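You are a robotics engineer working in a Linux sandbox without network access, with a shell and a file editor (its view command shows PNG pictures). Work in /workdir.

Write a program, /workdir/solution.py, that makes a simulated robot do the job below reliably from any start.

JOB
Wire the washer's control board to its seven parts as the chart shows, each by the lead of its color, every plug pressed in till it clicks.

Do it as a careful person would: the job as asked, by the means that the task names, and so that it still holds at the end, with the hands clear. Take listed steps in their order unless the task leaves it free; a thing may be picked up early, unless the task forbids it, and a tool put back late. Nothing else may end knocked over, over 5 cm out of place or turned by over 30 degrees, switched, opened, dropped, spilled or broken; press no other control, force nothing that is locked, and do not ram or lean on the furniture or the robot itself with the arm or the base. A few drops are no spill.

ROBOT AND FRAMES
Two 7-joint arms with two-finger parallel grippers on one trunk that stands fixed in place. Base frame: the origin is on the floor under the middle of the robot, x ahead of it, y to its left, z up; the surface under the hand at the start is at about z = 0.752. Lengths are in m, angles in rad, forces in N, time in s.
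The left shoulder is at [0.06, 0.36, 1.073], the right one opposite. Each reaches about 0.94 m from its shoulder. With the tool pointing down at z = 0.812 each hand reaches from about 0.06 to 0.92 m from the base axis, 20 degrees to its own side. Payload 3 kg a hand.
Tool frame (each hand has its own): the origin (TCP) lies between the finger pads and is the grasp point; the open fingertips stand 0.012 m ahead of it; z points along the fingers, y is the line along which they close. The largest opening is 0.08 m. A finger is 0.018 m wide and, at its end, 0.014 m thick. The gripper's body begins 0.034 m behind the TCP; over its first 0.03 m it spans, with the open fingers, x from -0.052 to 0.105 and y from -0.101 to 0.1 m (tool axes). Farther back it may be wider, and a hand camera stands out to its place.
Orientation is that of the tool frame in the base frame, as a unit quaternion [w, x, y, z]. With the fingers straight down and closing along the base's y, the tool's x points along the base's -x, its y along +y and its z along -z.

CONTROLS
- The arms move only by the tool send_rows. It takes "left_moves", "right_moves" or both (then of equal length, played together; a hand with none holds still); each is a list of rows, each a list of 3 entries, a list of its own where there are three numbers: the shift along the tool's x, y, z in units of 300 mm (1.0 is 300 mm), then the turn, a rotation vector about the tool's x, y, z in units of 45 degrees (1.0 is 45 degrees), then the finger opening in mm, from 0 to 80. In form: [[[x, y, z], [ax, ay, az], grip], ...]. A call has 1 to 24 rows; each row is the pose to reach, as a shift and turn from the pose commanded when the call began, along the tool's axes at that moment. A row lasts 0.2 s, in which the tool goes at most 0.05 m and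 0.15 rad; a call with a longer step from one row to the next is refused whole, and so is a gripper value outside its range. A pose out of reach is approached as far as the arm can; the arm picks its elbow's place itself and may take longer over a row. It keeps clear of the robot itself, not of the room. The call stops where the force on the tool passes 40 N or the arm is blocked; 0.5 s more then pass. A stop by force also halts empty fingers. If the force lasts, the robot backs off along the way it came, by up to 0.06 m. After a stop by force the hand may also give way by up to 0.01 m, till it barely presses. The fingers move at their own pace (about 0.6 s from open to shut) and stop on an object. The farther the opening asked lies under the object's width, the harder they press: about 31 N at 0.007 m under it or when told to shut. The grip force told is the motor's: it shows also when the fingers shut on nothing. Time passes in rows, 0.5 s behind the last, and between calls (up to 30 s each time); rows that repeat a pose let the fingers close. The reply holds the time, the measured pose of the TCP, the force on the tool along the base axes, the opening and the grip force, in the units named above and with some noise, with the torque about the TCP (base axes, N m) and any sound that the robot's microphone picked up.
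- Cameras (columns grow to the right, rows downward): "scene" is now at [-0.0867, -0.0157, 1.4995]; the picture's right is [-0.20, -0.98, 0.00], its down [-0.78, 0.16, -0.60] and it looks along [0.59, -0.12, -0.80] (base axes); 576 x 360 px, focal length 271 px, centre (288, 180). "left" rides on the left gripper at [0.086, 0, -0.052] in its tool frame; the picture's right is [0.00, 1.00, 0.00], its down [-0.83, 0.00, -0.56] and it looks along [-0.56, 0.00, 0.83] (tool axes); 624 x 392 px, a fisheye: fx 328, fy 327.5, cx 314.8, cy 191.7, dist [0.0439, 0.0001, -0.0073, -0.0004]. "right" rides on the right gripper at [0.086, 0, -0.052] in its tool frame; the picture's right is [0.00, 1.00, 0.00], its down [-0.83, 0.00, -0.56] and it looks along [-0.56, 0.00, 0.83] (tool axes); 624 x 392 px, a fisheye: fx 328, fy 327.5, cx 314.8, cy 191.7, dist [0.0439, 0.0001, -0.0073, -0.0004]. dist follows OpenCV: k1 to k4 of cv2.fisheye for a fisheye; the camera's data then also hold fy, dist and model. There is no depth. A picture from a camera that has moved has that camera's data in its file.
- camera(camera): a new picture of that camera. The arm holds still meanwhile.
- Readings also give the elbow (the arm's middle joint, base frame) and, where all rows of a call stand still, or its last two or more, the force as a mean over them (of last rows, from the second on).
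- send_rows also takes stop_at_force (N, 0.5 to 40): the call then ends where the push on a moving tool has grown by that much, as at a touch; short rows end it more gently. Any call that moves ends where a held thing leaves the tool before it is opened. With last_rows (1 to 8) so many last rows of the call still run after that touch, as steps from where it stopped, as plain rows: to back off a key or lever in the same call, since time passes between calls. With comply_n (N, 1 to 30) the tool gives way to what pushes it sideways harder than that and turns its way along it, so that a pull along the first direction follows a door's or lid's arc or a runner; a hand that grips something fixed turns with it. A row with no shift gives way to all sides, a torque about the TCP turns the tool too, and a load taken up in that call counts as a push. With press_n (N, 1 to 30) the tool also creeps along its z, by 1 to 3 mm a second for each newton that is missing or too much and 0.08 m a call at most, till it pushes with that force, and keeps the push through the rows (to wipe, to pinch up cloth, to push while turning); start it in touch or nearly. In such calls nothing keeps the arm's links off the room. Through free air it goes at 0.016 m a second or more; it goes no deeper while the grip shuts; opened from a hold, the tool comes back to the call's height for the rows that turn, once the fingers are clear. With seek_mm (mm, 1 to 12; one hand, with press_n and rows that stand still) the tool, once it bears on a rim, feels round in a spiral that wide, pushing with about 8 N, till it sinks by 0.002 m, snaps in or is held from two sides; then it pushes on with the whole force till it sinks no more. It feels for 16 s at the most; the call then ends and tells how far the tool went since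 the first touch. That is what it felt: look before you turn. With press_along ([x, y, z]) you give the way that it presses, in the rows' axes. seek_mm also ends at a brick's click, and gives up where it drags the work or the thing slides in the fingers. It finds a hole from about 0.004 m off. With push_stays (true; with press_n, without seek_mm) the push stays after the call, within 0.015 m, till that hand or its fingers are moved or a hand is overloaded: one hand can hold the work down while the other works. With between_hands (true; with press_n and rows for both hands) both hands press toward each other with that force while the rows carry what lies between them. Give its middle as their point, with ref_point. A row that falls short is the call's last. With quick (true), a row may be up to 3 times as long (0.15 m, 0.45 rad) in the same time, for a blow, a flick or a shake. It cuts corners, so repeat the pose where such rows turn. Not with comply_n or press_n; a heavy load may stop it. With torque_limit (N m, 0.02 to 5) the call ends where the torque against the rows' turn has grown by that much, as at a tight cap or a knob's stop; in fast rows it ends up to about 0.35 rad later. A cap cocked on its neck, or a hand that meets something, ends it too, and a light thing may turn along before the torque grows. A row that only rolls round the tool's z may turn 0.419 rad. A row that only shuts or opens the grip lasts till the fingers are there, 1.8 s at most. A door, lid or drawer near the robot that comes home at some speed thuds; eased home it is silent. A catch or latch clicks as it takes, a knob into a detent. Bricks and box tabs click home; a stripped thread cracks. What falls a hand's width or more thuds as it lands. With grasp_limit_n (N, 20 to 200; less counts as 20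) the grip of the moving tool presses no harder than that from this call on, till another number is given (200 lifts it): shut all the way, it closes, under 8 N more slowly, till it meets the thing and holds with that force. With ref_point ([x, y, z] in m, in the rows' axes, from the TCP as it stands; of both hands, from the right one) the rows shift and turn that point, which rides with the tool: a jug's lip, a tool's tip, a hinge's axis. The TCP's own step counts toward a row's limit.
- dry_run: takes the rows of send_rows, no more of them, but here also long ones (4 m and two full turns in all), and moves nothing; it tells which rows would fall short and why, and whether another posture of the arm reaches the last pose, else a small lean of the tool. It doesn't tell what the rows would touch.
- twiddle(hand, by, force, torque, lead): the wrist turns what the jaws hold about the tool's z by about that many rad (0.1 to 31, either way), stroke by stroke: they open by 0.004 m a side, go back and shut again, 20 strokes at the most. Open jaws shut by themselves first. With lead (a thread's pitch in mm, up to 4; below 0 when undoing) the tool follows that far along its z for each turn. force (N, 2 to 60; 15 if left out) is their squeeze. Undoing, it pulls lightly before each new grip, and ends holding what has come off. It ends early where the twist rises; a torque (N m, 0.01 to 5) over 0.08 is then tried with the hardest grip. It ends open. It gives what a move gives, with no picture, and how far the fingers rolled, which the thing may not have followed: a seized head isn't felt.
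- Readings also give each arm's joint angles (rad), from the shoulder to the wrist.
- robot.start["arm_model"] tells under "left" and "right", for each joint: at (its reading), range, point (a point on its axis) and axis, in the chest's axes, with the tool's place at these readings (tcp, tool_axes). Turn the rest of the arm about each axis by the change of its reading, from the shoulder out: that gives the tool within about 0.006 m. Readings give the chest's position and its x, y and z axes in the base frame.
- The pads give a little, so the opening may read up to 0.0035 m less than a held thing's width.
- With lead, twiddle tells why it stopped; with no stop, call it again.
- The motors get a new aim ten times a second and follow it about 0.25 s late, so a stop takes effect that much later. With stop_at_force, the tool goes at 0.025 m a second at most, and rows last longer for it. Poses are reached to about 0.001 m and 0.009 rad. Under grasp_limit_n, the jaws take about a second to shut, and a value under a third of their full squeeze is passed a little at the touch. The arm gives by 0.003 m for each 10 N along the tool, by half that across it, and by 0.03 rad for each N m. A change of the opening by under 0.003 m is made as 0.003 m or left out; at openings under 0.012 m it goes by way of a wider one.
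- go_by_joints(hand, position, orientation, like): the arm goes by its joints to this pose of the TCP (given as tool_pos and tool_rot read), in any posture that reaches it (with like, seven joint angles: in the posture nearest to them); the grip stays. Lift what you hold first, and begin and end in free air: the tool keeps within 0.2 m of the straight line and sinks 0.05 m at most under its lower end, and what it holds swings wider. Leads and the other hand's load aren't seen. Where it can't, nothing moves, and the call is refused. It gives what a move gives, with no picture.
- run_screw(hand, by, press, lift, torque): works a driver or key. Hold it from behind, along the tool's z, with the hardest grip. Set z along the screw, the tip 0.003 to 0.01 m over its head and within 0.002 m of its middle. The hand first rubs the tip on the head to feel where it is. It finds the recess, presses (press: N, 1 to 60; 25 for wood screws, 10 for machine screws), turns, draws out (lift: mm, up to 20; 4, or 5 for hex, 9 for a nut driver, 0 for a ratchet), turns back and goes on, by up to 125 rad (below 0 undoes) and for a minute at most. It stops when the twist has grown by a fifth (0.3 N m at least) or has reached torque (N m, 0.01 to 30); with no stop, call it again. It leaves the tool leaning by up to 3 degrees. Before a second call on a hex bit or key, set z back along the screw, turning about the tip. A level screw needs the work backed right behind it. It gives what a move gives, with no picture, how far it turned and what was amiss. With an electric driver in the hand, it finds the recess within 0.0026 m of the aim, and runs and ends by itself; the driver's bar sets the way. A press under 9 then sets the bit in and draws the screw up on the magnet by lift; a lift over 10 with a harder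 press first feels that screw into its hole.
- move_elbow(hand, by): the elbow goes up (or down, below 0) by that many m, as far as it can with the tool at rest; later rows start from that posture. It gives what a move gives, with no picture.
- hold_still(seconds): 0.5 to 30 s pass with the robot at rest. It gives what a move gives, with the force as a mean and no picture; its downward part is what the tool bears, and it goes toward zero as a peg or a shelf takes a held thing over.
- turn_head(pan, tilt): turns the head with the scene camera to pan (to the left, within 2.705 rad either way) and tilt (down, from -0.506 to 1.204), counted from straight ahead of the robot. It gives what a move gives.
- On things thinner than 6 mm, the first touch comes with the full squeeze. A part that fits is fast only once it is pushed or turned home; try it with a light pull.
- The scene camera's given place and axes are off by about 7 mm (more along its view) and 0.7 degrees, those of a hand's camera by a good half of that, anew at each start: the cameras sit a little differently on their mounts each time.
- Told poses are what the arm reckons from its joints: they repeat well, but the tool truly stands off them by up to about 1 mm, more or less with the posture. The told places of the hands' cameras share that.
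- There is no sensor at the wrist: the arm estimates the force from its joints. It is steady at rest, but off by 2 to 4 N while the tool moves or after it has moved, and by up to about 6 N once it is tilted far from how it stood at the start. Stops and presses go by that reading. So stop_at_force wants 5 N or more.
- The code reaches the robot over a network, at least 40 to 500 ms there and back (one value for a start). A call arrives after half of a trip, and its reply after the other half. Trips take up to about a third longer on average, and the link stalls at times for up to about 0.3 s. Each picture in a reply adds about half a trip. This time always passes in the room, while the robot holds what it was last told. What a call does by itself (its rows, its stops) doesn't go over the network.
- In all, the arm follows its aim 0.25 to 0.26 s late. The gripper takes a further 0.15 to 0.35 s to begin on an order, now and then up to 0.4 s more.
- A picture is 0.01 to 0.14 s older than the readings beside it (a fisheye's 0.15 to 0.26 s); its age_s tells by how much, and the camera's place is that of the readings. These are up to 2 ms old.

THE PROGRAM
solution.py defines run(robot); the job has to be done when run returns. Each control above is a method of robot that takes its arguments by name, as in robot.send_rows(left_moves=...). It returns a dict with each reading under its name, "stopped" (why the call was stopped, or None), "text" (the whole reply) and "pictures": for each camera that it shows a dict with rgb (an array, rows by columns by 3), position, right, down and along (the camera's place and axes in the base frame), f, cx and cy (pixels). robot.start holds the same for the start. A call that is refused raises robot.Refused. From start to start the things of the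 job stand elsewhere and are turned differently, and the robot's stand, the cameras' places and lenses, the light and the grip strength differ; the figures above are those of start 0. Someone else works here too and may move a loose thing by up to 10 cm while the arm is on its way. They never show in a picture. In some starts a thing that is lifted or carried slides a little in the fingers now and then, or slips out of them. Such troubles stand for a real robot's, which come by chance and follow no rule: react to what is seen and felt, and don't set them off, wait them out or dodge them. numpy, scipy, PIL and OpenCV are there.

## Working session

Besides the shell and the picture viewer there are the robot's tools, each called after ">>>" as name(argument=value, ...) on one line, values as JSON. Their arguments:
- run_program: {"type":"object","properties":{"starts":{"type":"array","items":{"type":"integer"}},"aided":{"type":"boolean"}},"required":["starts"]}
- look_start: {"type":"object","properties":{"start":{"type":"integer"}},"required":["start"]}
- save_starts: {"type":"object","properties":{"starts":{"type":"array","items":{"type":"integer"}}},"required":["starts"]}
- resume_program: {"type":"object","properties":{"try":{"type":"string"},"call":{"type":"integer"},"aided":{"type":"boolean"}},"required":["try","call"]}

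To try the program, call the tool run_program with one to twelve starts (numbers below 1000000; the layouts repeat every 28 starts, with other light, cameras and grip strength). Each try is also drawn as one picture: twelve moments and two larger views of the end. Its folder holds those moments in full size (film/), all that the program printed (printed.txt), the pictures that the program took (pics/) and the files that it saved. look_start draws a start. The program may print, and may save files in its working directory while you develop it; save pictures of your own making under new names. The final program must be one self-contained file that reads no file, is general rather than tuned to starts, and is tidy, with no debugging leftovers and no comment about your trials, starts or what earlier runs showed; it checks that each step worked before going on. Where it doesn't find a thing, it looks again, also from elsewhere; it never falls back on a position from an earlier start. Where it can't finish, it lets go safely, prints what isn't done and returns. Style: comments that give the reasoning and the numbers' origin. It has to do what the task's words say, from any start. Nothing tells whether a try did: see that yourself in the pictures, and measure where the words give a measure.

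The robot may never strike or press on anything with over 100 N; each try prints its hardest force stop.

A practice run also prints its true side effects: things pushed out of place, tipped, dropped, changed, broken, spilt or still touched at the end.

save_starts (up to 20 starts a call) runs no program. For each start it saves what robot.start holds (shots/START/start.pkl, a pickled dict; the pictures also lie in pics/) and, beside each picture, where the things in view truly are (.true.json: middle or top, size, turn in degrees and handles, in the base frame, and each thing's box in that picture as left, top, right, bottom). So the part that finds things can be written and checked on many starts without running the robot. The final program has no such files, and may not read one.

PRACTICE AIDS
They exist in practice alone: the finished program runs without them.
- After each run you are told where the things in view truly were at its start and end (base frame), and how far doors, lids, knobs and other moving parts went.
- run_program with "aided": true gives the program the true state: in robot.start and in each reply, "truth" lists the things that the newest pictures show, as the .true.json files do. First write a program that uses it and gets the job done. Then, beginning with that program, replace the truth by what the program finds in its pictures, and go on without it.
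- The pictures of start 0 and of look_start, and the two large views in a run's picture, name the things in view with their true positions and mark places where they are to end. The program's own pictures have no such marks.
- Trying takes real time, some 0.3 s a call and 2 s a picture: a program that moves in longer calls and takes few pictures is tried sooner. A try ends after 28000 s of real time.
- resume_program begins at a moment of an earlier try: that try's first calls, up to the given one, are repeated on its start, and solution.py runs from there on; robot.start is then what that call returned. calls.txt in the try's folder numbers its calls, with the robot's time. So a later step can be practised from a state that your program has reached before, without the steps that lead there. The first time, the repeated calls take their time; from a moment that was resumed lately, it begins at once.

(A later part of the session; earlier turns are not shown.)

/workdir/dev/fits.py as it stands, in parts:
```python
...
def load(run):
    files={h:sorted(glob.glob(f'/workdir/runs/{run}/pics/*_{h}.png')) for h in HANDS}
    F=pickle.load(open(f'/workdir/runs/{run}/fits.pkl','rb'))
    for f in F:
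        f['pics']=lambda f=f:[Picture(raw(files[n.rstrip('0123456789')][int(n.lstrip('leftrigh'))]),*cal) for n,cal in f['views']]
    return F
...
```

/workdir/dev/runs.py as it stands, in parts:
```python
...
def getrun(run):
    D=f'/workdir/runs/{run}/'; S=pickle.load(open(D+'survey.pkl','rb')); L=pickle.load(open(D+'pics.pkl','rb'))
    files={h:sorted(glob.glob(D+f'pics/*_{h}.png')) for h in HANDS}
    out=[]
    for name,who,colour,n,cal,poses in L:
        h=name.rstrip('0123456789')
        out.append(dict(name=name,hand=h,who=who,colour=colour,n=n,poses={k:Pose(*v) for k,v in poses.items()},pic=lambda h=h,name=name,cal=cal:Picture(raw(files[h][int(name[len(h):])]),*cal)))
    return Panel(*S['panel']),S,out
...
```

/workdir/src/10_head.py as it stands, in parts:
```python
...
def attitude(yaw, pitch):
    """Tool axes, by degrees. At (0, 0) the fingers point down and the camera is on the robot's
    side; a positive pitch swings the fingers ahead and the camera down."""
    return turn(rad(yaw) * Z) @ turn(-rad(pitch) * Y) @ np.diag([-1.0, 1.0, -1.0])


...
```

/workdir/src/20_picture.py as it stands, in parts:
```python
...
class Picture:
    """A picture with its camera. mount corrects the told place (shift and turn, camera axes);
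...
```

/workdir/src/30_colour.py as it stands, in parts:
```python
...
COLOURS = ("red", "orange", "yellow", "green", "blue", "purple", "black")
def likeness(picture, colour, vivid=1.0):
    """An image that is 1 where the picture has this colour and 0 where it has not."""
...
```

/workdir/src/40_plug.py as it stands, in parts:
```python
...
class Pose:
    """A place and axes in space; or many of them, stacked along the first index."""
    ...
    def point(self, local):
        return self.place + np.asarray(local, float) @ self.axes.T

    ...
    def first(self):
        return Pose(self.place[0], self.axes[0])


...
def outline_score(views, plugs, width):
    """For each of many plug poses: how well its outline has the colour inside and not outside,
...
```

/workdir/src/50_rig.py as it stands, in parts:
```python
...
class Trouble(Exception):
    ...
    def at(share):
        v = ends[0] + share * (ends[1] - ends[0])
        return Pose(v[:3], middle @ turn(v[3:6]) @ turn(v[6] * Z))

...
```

```bash
cd /workdir && ls runs | tail -30 && grep -l "left the tool" runs/01[4-8]*/log.txt | while read f; do echo "== $f"; grep -B4 -A1 "left the tool" $f | grep -v "TROUBLE" | cut -c1-170 | head -14; done | head -120
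```

```text
015_start22
015_start3
015_start5
015_start6
015_start8
015_start9
016_start0
016_start1
016_start12
016_start13
016_start2
016_start21
017_start0
017_start4
017_start5
017_start6
017_start7
017_start9
018_start130
018_start231
018_start28
018_start29
018_start348
018_start433
018_start525
018_start624
018_start750
018_start847
019_start4
019_start7
== runs/018_start130/log.txt
 144.9 #86    fit loose ['right8', 'right9'] 0.83 [ 0.4927  0.1111  0.9873  0.3307  0.0948 -0.0196]
 151.8 #90    fit catch ['right8', 'right9', 'right10'] 0.85 start [ 0.4927  0.1111  0.9873  0.3307  0.0948 -0.0196] -> [ 0.4927  0.1111  0.9874  0.3344  0.1046 -0.013 ]
 158.0 #94    shut right 16.0
 158.0 #94 insert left yellow
 163.1 #96    send_rows ['l', 'r'] stopped: stopped in row 11 (left hand): the held thing left the tool heard: thud [-0.  2.  1.] [ 2. -1. -0.] []
 163.1 #96    play left miss [-12.1   5.   10.1] [-0.004  0.002  0.151] [-0.2, 1.5, 0.8] [0.417, 0.232, 0.047, 1.955, -0.009, 0.955, -2.522] stopped in row 11 (left hand)
 163.1 #96    play right miss [-4.9  4.4  2.6] [-0.007 -0.004 -0.004] [2.3, -1.3, -0.4] [0.403, -0.005, 0.049, 2.323, 0.604, 0.716, -1.555] stopped in row 11 (left hand):
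 164.9 #97 straighten right yellow [ 0.4855 -0.27    1.26  ]
== runs/018_start28/log.txt
 127.7 #84    fit loose ['right8', 'right9'] 0.94 [ 0.4828  0.1104  0.9845 -0.2775  0.0643 -0.0143]
 134.0 #88    fit catch ['right8', 'right9', 'right10'] 0.91 start [ 0.4828  0.1104  0.9845 -0.2775  0.0643 -0.0143] -> [ 0.4827  0.1103  0.9846 -0.3046  0.0715 -0.0139]
 138.2 #92    shut right 16.0
 138.2 #92 insert left green
 141.5 #94    send_rows ['l', 'r'] stopped: stopped in row 5 (right hand): the held thing left the tool heard: None [-0.  0.  1.] [ 1.  0. -0.] []
 141.5 #94    play left miss [ 18.3 241.4  73.3] [ 0.002 -0.    -1.031] [-0.4, 0.2, 0.7] [0.55, -0.019, 0.145, 2.114, 0.002, 1.049, -0.337] stopped in row 5 (right hand):
 141.5 #94    play right miss [-30.4 241.1  13.1] [ 0.004 -0.001 -0.   ] [0.6, 0.2, -0.2] [0.367, -0.168, -0.049, 2.468, 0.595, 0.787, -1.669] stopped in row 5 (right han
 142.9 #95 catch right green
== runs/018_start29/log.txt
 128.7 #84    fit loose ['right8', 'right9'] 0.94 [ 0.5879  0.208   0.9883  0.3179  0.0767 -0.0111]
 135.0 #88    fit catch ['right8', 'right9', 'right10'] 0.92 start [ 0.5879  0.208   0.9883  0.3179  0.0767 -0.0111] -> [ 0.5879  0.2081  0.9883  0.305   0.0796 -0.0085]
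 139.3 #92    shut right 16.0
 139.3 #92 insert left orange
 142.2 #94    send_rows ['l', 'r'] stopped: stopped in row 3 (right hand): the held thing left the tool heard: thud [-1.  2.  1.] [ 2. -0. -0.] []
 142.2 #94    play left miss [ 19.5 193.8  88.9] [-0.    -0.006 -1.264] [-0.9, 2.1, 1.1] [0.185, -0.028, 0.126, 2.082, 0.007, 1.08, -0.958] stopped in row 3 (right hand):
 142.2 #94    play right miss [-41.  193.6  16.6] [ 0.006  0.001 -0.006] [1.5, -0.1, -0.3] [0.377, 0.262, 0.185, 1.951, 0.485, 0.754, -1.344] stopped in row 3 (right hand
 143.8 #95 catch right orange
--
 658.0 #407    fit loose ['right32', 'right33'] 0.93 [ 0.5796  0.2102  0.9844 -0.1727  0.0597  0.01  ]
 663.8 #411    fit catch ['right32', 'right33', 'right34'] 0.9 start [ 0.5796  0.2102  0.9844 -0.1727  0.0597  0.01  ] -> [ 0.5798  0.2103  0.9844 -0.2032  0.0842 -0.0171
 669.1 #415    shut right 16.0
 669.1 #415 insert left green
 673.7 #417    send_rows ['l', 'r'] stopped: stopped in row 11 (right hand): the held thing left the tool heard: thud [-2.  2. -0.] [0. 0. 0.] []
== runs/018_start525/log.txt
 298.5 #182    fit loose ['right14', 'right15'] 0.93 [ 0.5436  0.1115  0.9851  0.4397  0.0749 -0.0081]
 306.7 #186    fit catch ['right14', 'right15', 'right16'] 0.93 start [ 0.5436  0.1115  0.9851  0.4397  0.0749 -0.0081] -> [ 0.5437  0.1117  0.9851  0.4479  0.0865 -0.017
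 311.6 #190    shut right 16.0
 311.6 #190 insert left blue
 314.6 #191    send_rows ['l', 'r'] stopped: stopped in row 11 (right hand): the held thing left the tool heard: None [-2. -0.  1.] [ 1. -1. -0.] []
 314.6 #191    play left miss [-0.8  0.1  0.8] [-0.001 -0.001 -0.   ] [-1.8, -0.1, 1.3] [0.201, -0.101, 0.225, 2.108, 0.024, 1.126, -1.154] stopped in row 11 (right hand)
 314.6 #191    play right miss [ 0.5 -0.7  0.4] [-0.005  0.004  0.004] [0.7, -0.8, -0.3] [1.25, 0.073, -0.74, 2.199, 0.634, 0.771, -1.492] stopped in row 11 (right hand):
 316.0 #192 catch right blue
```

```bash
cd /workdir && sed -n 90,97p runs/018_start29/calls.txt | cut -c1-300; ls runs/018_start29 runs/018_start29/film; cat runs/018_start29/printed.txt | head; cat dev/mock.py | head -100
```

```text
90 135.4 s dry_run
91 136.4 s send_rows
92 137.9 s send_rows
93 139.3 s send_rows
94 141.1 s send_rows
95 142.2 s send_rows
96 143.8 s send_rows
97 145.8 s send_rows
runs/018_start29:
calls.txt
film
film.png
fits.pkl
log.txt
pics
pics.pkl
printed.txt
solution.py
survey.pkl

runs/018_start29/film:
00_0s.png
01_48s.png
02_87s.png
03_141s.png
04_218s.png
05_341s.png
06_478s.png
07_662s.png
08_815s.png
09_1003s.png
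10_1176s.png
11_1365s.png
open []
# offline run of the choreography on the arm model (no vision, no leads)
exec(open('/workdir/dev/off.py').read())
ST=pickle.load(open('/workdir/shots/0/start.pkl','rb'))
WIRING=dict(red=(2,8),orange=(3,12),yellow=(1,7),green=(6,11),blue=(4,10),purple=(0,9),black=(5,13))
class Fake:
    class Refused(Exception): pass
    def __init__(s,start,py):
        s.start=dict(start); s.A={h:Arm(start,h) for h in HANDS}; s.q={h:np.array(start[h+'_joint angles']) for h in HANDS}; s.w={h:.08 for h in HANDS}
        s.py=py; s.out=-9; s.swings=0; s.log=[]; s.calls=0; s.start.update(s.reply()); s.low=9
    def pose(s,h): return s.A[h].links(s.q[h][None])[0].first()
    def reply(s,heard=None):
        r=dict(stopped=None,heard=heard,text='')
        for h in HANDS:
            P=s.pose(h); r[h+'_tool_pos']=P.place; r[h+'_tool_rot']=np.roll(Rotation.from_matrix(P.axes).as_quat(),1); r[h+'_joint angles']=s.q[h].copy(); r[h+'_grip_width']=s.w[h]
        return r
    def note(s,h):
        T,P,A=s.A[h].links(s.q[h][None]); sd=SIDE[h]
        o=max((sd*P[0,[3,5],1]+.065*abs(A[0,[3,5],1])+.065).max(),(sd*T.first().point(HAND_POINTS)[:,1]).max())-sd*s.py
        s.out=max(s.out,o); s.low=min(s.low,P[0,3,2])
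    def send_rows(s,**k):
        s.calls+=1
        hs=[h for h in HANDS if h+'_moves' in k]; P={h:s.pose(h) for h in hs}
        for i in range(len(k[hs[0]+'_moves'])):
            bad=False
            for h in hs:
                r=k[h+'_moves'][i]; g=P[h]@Pose(np.array(r[0])*.3,turn(np.array(r[1])*rad(45)))
                s.q[h]=s.A[h].toward(s.q[h][None],g)[0][0]; s.w[h]=max(r[2]/1000,s.shut[h]) if r[2]==0 else r[2]/1000; s.note(h)
                a,b=apart(s.pose(h),g)
                if a>.003 or b>.02:
                    s.q[h]=s.A[h].toward(s.q[h][None],g)[0][0]; a,b=apart(s.pose(h),g); bad|=a>.003 or b>.02
            if bad: break
        return s.reply('snap' if 'press_n' in k else None)
    shut={'left':.0155,'right':.0155}
    def go_by_joints(s,hand,position,orientation,like):
        g=Pose(position,Rotation.from_quat(np.roll(orientation,-1)).as_matrix()); q=np.array(like,float)[None]
        for _ in range(5): q=s.A[hand].toward(q,g)[0]
        q0=s.q[hand]; big=abs(q[0]-q0).max()>.5
        for t in np.linspace(0,1,8 if big else 2)[1:]: s.q[hand]=q0+t*(q[0]-q0); s.note(hand)
        if big: s.log.append(('reset',hand,np.round(q0,1).tolist()))
        s.swings+=1; return s.reply()
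    def hold_still(s,seconds): return s.reply()
_w=Rig.width
def width(self,hand):
    if sys._getframe(1).f_code.co_name=='straighten' and self.robot.w[hand]<.02: return self.robot.nose
    return _w(self,hand)
Rig.width=width; Rig.look=lambda self,hand:None
likeness=lambda *a,**k:None
RND=np.random.default_rng(1)
def fit_plug(views,poses,start,spread,trust=0): return poses(start[None]).first(),.9,start
KINK=[0]
def loose_plug(views,places):
    a=RND.uniform(0,6.3); v=np.r_[places.mean(0)+RND.normal(0,.012,3),RND.uniform(0,2),KINK[0]*np.cos(a),KINK[0]*np.sin(a)]; return loose(v[None]).first(),.9,v
def layout(s):
    st=pickle.load(open(f'/workdir/shots/{s}/start.pkl','rb')); pn,_=find_panel(Picture(st['pictures']['scene']))
    return st,np.round((pn.values[:2]-[.005,0])*20)/20+[.005,0]
def job_for(s,xy=None):
    st,p=layout(s); p=p if xy is None else xy
    f=Fake(st,p[1]); j=Job(f); j.panel=Panel(*p,.7395,0); j.chart=Panel(p[0]+.36,p[1],.74,0); j.wiring=WIRING
    return j,f
_play=Rig.play
def play(self,goals,*a,**k):
    r=_play(self,goals,*a,**k)
    if r:
        fr=sys._getframe(1)
        while fr.f_code.co_name in('move','lower'): fr=fr.f_back
        h='left' if 'left' in r else 'right'
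        self.robot.log.append((fr.f_code.co_name,fr.f_lineno,r[4:22],np.round(goals[h].place,2).tolist(),np.round(self.robot.q[h],1).tolist()))
    return r
Rig.play=play
def lead(j,f,hand,colour,values):
    f.nose=RND.choice([.0075,.011]); f.log.append(colour)
    j.look_down(hand,j.panel.world([.08,SIDE[hand]*.33,0]),.42); j.look_down(hand,np.r_[values[0],values[1]+SIDE[hand]*.085,.74],.24)
    plan=j.plan_grasp(hand,[(0,colour,values)])
    if not plan: f.log.append('NO PLAN'); return
    if plan[-1] is None: f.log.append('loose')
    try: j.pick(hand,*plan)
    except Trouble as t: f.log.append(('pick',str(t)))
    try: j.wire(colour)
    except Trouble as t: f.log.append(('WIRE',str(t))); j.held={}; j.straight=set(); j.rig.park(*HANDS)
def whole(xy,s=0):
    j,f=job_for(s,xy)
    for h in HANDS: j.rig.arms[h].limit=ROOM+SIDE[h]*xy[1]
    j.rig.park(*HANDS)
    for hand,colour,u in (('left','blue',-.08),('left','orange',.03),('left','yellow',.12),('left','green',.24),('right','purple',-.08),('right','red',.05),('right','black',.15)):
        sd=SIDE[hand]; lead(j,f,hand,colour,np.array([xy[0]+u+RND.normal(0,.02),xy[1]+sd*RND.uniform(.25,.34),-sd*rad(90)+RND.uniform(-.5,.5)]))
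    out=[];c=None
    for l in f.log:
        if l in COLOURS: c=l
        elif not out or (c,l[:3])!=(out[-1][0],out[-1][1][:3]): out.append((c,l))
    print(xy,'out',round(f.out,3),'low',round(f.low,2),'swings',f.swings,'calls',f.calls,'open',j.open_leads())
    for o in out[:int(os.environ.get('N',6))]: print('    ',o)
if __name__=='__main__':
    for xy in eval(sys.argv[1]) if len(sys.argv)>1 else [(.355,.05),(.405,-.15),(.605,-.1),(.605,0),(.505,-.1)]: whole(np.array(xy))
```

View /workdir/runs/018_start29/film/03_141s.png

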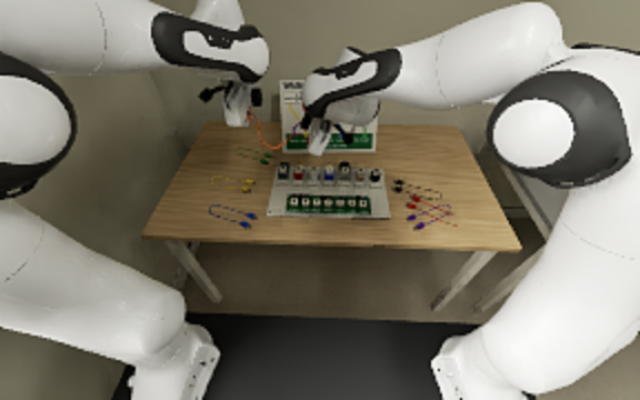

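```bash
cd /workdir && cat dev/pics.py dev/off.py dev/runs.py | head -90; for s in 29 130 348 525; do ls runs/018_start$s/pics | tail -5 | tr '\n' ' '; echo; done
```

```text
# pics.py run cols scale name... ; name like right53 or right53:x0,y0,x1,y1 (after flipping)
import sys,glob,cv2,numpy as np
run,cols,sc=sys.argv[1],int(sys.argv[2]),float(sys.argv[3])
files={h:sorted(glob.glob(f'/workdir/runs/{run}/pics/*_{h}.png')) for h in ('left','right','scene')}
ims=[];box=None
for a in sys.argv[4:]:
    if ',' in a: box=[int(x) for x in a.split(',')]; continue
    if a=='all': box=None; continue
    h=a.rstrip('-0123456789'); im=cv2.imread(files[h][int(a[len(h):])])
    if h!='scene': im=im[::-1,::-1].copy()
    if box: im=im[box[1]:box[3],box[0]:box[2]]
    im=cv2.resize(im,None,fx=sc,fy=sc,interpolation=cv2.INTER_CUBIC if sc>=1 else cv2.INTER_AREA)
    cv2.putText(im,a,(3,12),0,0.45,(255,0,255),1); ims.append(im)
H=max(i.shape[0] for i in ims);W=max(i.shape[1] for i in ims)
ims=[cv2.copyMakeBorder(i,0,H-i.shape[0],0,W-i.shape[1],0) for i in ims]
while len(ims)%cols: ims.append(np.zeros_like(ims[0]))
cv2.imwrite('/workdir/v/a.png',np.vstack([np.hstack(ims[i:i+cols]) for i in range(0,len(ims),cols)]))
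# offline loader of the src modules
import glob,json,sys,time,pickle,os
exec(''.join(open(f).read() for f in sorted(glob.glob('/workdir/src/*.py'))))
np.set_printoptions(precision=4,suppress=True,linewidth=170)
def raw(f):
    d=json.load(open(f[:-4]+'.json')); d['rgb']=cv2.imread(f)[:,:,::-1].copy(); return d
def survey9(s):
    D=f'runs/009_start{s}/pics/'
    panel=find_panel(Picture(raw(D+'000_scene.png')))
    files={h:sorted(glob.glob(D+f'*_{h}.png'))[1:] for h in HANDS}
    views={h:[Picture(raw(f)) for f in files[h][:5]] for h in HANDS}
    panel,mounts,rms=calibrate(views,panel)
    white={h:white_of(views[h][0],panel) for h in HANDS}
    return panel,mounts,rms,white,{h:[Picture(raw(f),mounts[h],white[h]) for f in files[h]] for h in HANDS}
def truth(s):
    out={}
    for c in ['scene','left','right']:
        for t in json.load(open(f'shots/{s%28}/pics/000_{c}.true.json'))['things']:
            if 'plug' in t['name']: out[tuple(t['centre'])]=t['name'].split()[0]
    return out
S9=[4,7,10,11,14,23,27]
def get9(s):
    v,mounts,white=pickle.load(open('/workdir/dev/cal9.pkl','rb'))[s]
    D=f'/workdir/runs/009_start{s}/pics/'
    return Panel(*v),{h:[Picture(raw(f),mounts[h],white[h]) for f in sorted(glob.glob(D+f'*_{h}.png'))[1:]] for h in HANDS}
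def draw(im,pic,pose,sc=1,col=(0,255,255)):
    "im: BGR image scaled by sc, unflipped"
    def box(hx,hy,z0,z1):
        C=np.array([[x,y,z] for x in(-hx,hx) for y in(-hy,hy) for z in(z0,z1)])
        uv=(pic.project(pose.point(C))+.5)*sc-.5
        for i in range(8):
            for b in(1,2,4):
                if not i&b: cv2.line(im,tuple((uv[i]*16).astype(int).tolist()),tuple((uv[i|b]*16).astype(int).tolist()),col,1,cv2.LINE_AA,4)
    box(BODY/2,BODY/2,-BODY_LENGTH,0); box(NOSE_WIDE/2,NOSE_NARROW/2,0,NOSE_LENGTH); box(0,0,-BODY_LENGTH-.008,-BODY_LENGTH)
def crop(pic,pose,size=220,metres=0.07,extra=()):
    c=pose.point([0,0,-.008]); uv=pic.project(c); px=metres*pic.focal[0]/np.linalg.norm(c-pic.place); sc=size/px
    im=cv2.resize(pic.data['rgb'][:,:,::-1].copy(),None,fx=sc,fy=sc,interpolation=cv2.INTER_CUBIC)
    draw(im,pic,pose,sc)
    for e in extra: draw(im,pic,e,sc,(255,0,255))
    return cv2.getRectSubPix(im,(size,size),tuple((uv*sc).tolist()))[::-1,::-1].copy()
def sheet(ims,cols,f='/workdir/v/a.png'):
    ims=list(ims)
    while len(ims)%cols: ims.append(np.zeros_like(ims[0]))
    cv2.imwrite(f,np.vstack([np.hstack(ims[i:i+cols]) for i in range(0,len(ims),cols)]))
def tool_of(pic):
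    st=pickle.load(open('/workdir/shots/0/start.pkl','rb')); q=st['right_tool_rot']
    T=Pose(st['right_tool_pos'],Rotation.from_quat(np.roll(q,-1)).as_matrix()); C=Pose(*Picture(st['pictures']['right']).told)
    return Pose(*pic.told)@(C.inverse()@T)
exec(open('/workdir/dev/off.py').read())
def getrun(run):
    D=f'/workdir/runs/{run}/'; S=pickle.load(open(D+'survey.pkl','rb')); L=pickle.load(open(D+'pics.pkl','rb'))
    files={h:sorted(glob.glob(D+f'pics/*_{h}.png')) for h in HANDS}
    out=[]
    for name,who,colour,n,cal,poses in L:
        h=name.rstrip('0123456789')
        out.append(dict(name=name,hand=h,who=who,colour=colour,n=n,poses={k:Pose(*v) for k,v in poses.items()},pic=lambda h=h,name=name,cal=cal:Picture(raw(files[h][int(name[len(h):])]),*cal)))
    return Panel(*S['panel']),S,out
def patch(p,point,size=200,px=200,label=''):
    uv=p.project(np.asarray(point,float)); im=cv2.getRectSubPix(p.data['rgb'][:,:,::-1].copy(),(px,px),tuple(uv.tolist()))[::-1,::-1]
    im=cv2.resize(im,(size,size),interpolation=cv2.INTER_AREA if size<px else cv2.INTER_CUBIC); cv2.putText(im,label,(2,11),0,.4,(255,0,255)); return im
874_scene.png 875_left.json 875_left.png 876_right.json 876_right.png 
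813_scene.png 814_left.json 814_left.png 815_right.json 815_right.png 
816_scene.png 817_left.json 817_left.png 818_right.json 818_right.png 
810_scene.png 811_left.json 811_left.png 812_right.json 812_right.png 
```

```bash
cd /workdir && python3 - <<'E'
import glob,cv2,numpy as np
ims=[]
for s in (29,130,348,525):
    f=sorted(glob.glob(f'runs/018_start{s}/pics/*_left.png'))[-2]
    ims.append(cv2.imread(f)[::-1,::-1])
cv2.imwrite('v/a.png',np.vstack([np.hstack(ims[:2]),np.hstack(ims[2:])]))
E
```

```text
(no output)
```

View /workdir/v/a.png

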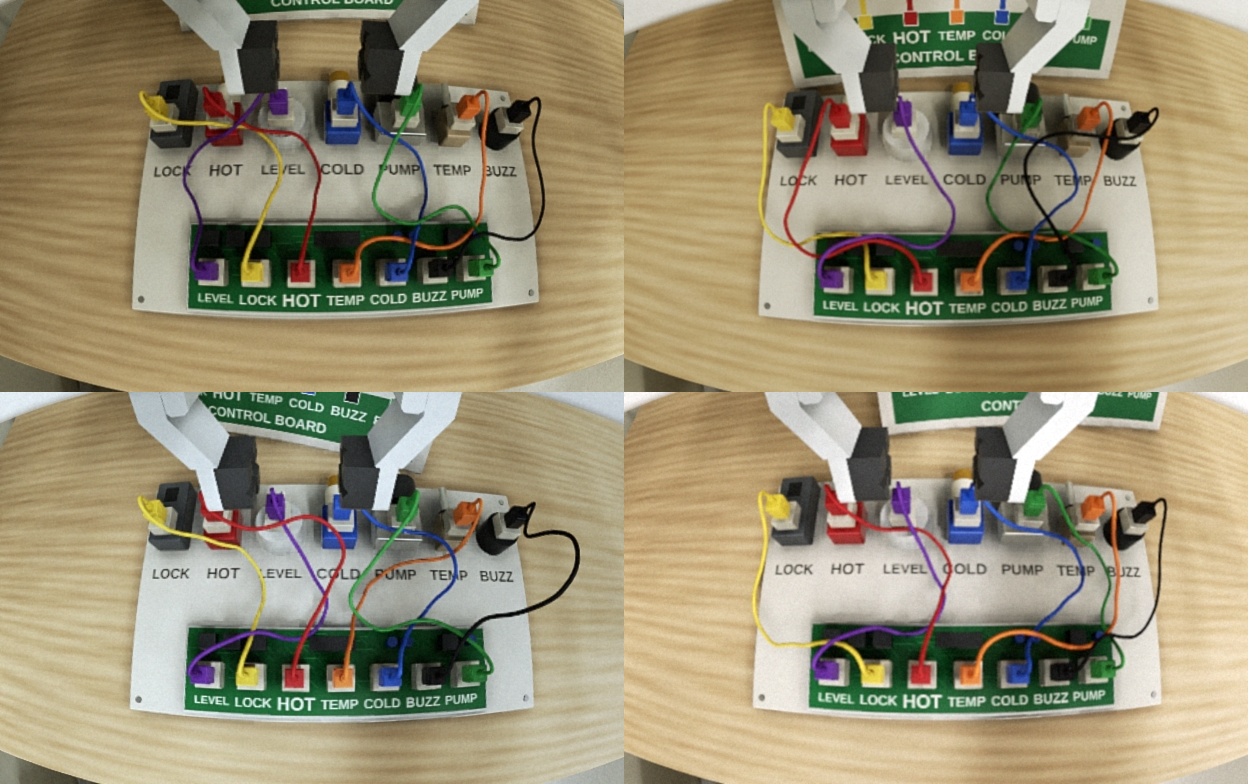

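```bash
cd /workdir && python3 -c "
import json
for t in json.load(open('shots/4/pics/000_scene.true.json'))['things']: print({k:v for k,v in t.items() if k!='box'})
" | cut -c1-200 | head -40
```

```text
{'name': 'yellow lead', 'centre': [0.461, 0.43, 0.743], 'corners': [[0.442, 0.353, 0.748], [0.484, 0.354, 0.748], [0.476, 0.491, 0.742], [0.442, 0.49, 0.742]], 'top_z': 0.748}
{'name': 'yellow plug', 'centre': [0.442, 0.328, 0.748], 'size': [0.016, 0.016, 0.037], 'yaw': -88.0, 'tilt': 90, 'foot_top_z': [0.74, 0.756]}
{'name': 'yellow plug', 'centre': [0.484, 0.329, 0.748], 'size': [0.016, 0.016, 0.037], 'yaw': -86.0, 'tilt': 90, 'foot_top_z': [0.74, 0.756]}
{'name': 'red lead', 'centre': [0.39, -0.33, 0.743], 'corners': [[0.398, -0.392, 0.742], [0.423, -0.257, 0.748], [0.382, -0.25, 0.748], [0.366, -0.39, 0.742]], 'top_z': 0.748}
{'name': 'red plug', 'centre': [0.386, -0.226, 0.748], 'size': [0.016, 0.016, 0.037], 'yaw': -101.0, 'tilt': 90, 'foot_top_z': [0.74, 0.756]}
{'name': 'red plug', 'centre': [0.427, -0.232, 0.748], 'size': [0.016, 0.016, 0.037], 'yaw': -103.0, 'tilt': 90, 'foot_top_z': [0.74, 0.756]}
{'name': 'purple lead', 'centre': [0.309, -0.33, 0.743], 'corners': [[0.319, -0.395, 0.742], [0.335, -0.255, 0.748], [0.293, -0.252, 0.748], [0.29, -0.393, 0.742]], 'top_z': 0.748}
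{'name': 'purple plug', 'centre': [0.295, -0.228, 0.748], 'size': [0.016, 0.016, 0.037], 'yaw': -94.0, 'tilt': 90, 'foot_top_z': [0.74, 0.756]}
{'name': 'purple plug', 'centre': [0.337, -0.23, 0.748], 'size': [0.016, 0.016, 0.037], 'yaw': -91.0, 'tilt': 90, 'foot_top_z': [0.74, 0.756]}
{'name': 'blue lead', 'centre': [0.324, 0.434, 0.744], 'corners': [[0.312, 0.355, 0.748], [0.364, 0.486, 0.743], [0.338, 0.499, 0.742], [0.276, 0.372, 0.748]], 'top_z': 0.748}
{'name': 'blue plug', 'centre': [0.265, 0.35, 0.748], 'size': [0.016, 0.016, 0.037], 'yaw': -146.0, 'tilt': 90, 'foot_top_z': [0.74, 0.756]}
{'name': 'blue plug', 'centre': [0.303, 0.332, 0.748], 'size': [0.016, 0.016, 0.037], 'yaw': -129.0, 'tilt': 90, 'foot_top_z': [0.74, 0.756]}
{'name': 'green lead', 'centre': [0.58, 0.415, 0.743], 'corners': [[0.579, 0.335, 0.748], [0.61, 0.472, 0.742], [0.578, 0.48, 0.742], [0.539, 0.346, 0.748]], 'top_z': 0.748}
{'name': 'green plug', 'centre': [0.532, 0.323, 0.748], 'size': [0.016, 0.016, 0.037], 'yaw': -104.0, 'tilt': 90, 'foot_top_z': [0.74, 0.756]}
{'name': 'green plug', 'centre': [0.573, 0.311, 0.748], 'size': [0.016, 0.016, 0.037], 'yaw': -108.0, 'tilt': 90, 'foot_top_z': [0.74, 0.756]}
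{'name': 'orange lead', 'centre': [0.367, 0.438, 0.744], 'corners': [[0.364, 0.347, 0.748], [0.406, 0.38, 0.748], [0.365, 0.5, 0.745], [0.333, 0.489, 0.745]], 'top_z': 0.748}
```

```bash
cd /workdir && cat > dev/t24.py <<'E'
exec(open('/workdir/dev/runs.py').read())
CORE=np.array([[x,y,z] for x in(-.005,0,.005) for y in(-.005,0,.005) for z in(-.005,-.012,-.019)])
for s in (29,130,348,525,433,624):
    panel,S,L=getrun(f'018_start{s}')
    for tag,e in (('full',[l for l in L if l['hand']=='left'][-1]),('empty',[l for l in L if l['hand']=='left'][3])):
        p=e['pic'](); p.cal=None
        if tag=='empty': p=Picture(p.data,S['mount']['left'],S['white']['left'])
        row=[]
        for c in COLOURS:
            like=likeness(p,c)
            for k in S['wiring'][c]:
                P=Pose(panel.sockets[k]+np.array([[0,0,h] for h in (0,.006)]),np.array([attitude(panel.yaw,0)]*2))
                o=outline_score([(p,like)],P,.003)
                row.append(f"{p.at(P.first().point(CORE),like).mean()*100:3.0f}/{o[0]*100:.0f}/{o[1]*100:.0f}")
        print(s,tag,' '.join(row))
E
python3 dev/t24.py
```

```text
29 full 100/89/90 100/74/61 100/82/81 100/75/65  97/76/70  90/50/38 100/72/45  97/57/57 100/72/81 100/62/57 100/78/67 100/71/52 100/33/32 100/74/52
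29 empty   0/0/0   0/0/0   0/0/0   0/0/0   0/0/0   0/0/-0   0/-17/-20   0/0/0   0/0/0   0/0/0   0/0/0   0/0/0  33/4/-4  20/5/9
130 full 100/86/85 100/72/58 100/79/72 100/85/57 100/71/78 100/67/58 100/68/43 100/64/59 100/68/78 100/66/52 100/74/74 100/65/58 100/50/41 100/68/34
130 empty   0/0/0   0/0/0   0/0/0   0/0/0   1/0/1   1/0/5   0/-15/-27   0/-0/-0   0/0/0   0/0/0   0/0/0   0/0/0  30/1/-3  18/-10/3
348 full 100/84/84  36/30/22 100/73/65 100/68/36 100/76/79 100/61/50 100/73/45 100/61/62 100/79/80  65/50/33 100/68/72 100/74/63 100/50/38 100/73/46
348 empty   0/0/0   0/0/0   0/0/0   0/0/0   0/0/0   0/0/0   0/-21/-19   0/-0/-0   0/0/0   0/0/0   0/0/0   0/0/0  30/-4/-8  90/10/10
525 full 100/83/82  72/52/50  96/69/62 100/82/53 100/78/83 100/70/46 100/68/41 100/62/59 100/77/78  97/65/49 100/58/63 100/68/60 100/51/41 100/74/35
525 empty   0/0/0   0/0/0   0/0/0   0/0/0   0/0/0   0/-0/0   0/-19/-24   0/0/0   0/0/0   0/0/0   0/0/0   0/0/0  27/-1/-3  18/-10/2
433 full 100/86/85 100/74/62  98/83/78  99/62/50 100/73/67 100/73/55 100/73/53  83/48/57 100/64/76 100/57/53 100/74/63 100/64/59 100/41/36 100/82/49
433 empty   0/0/0   0/0/0   0/0/0   0/0/0   0/0/0   0/0/0   0/-10/-20   0/0/-0   0/0/0   0/0/0   0/0/0   0/0/0  39/4/-4  19/6/7
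624 full 100/88/89 100/69/52  95/68/57 100/76/39 100/73/75 100/64/51 100/74/42 100/71/66 100/68/76 100/75/50 100/75/73 100/68/56 100/38/30 100/79/48
624 empty   0/0/0   0/0/0   0/0/0   0/0/0   0/0/0   0/-0/2   0/-22/-24   0/0/0   0/0/0   0/0/0   0/0/0   0/0/0  30/4/-4  18/-5/-2
```

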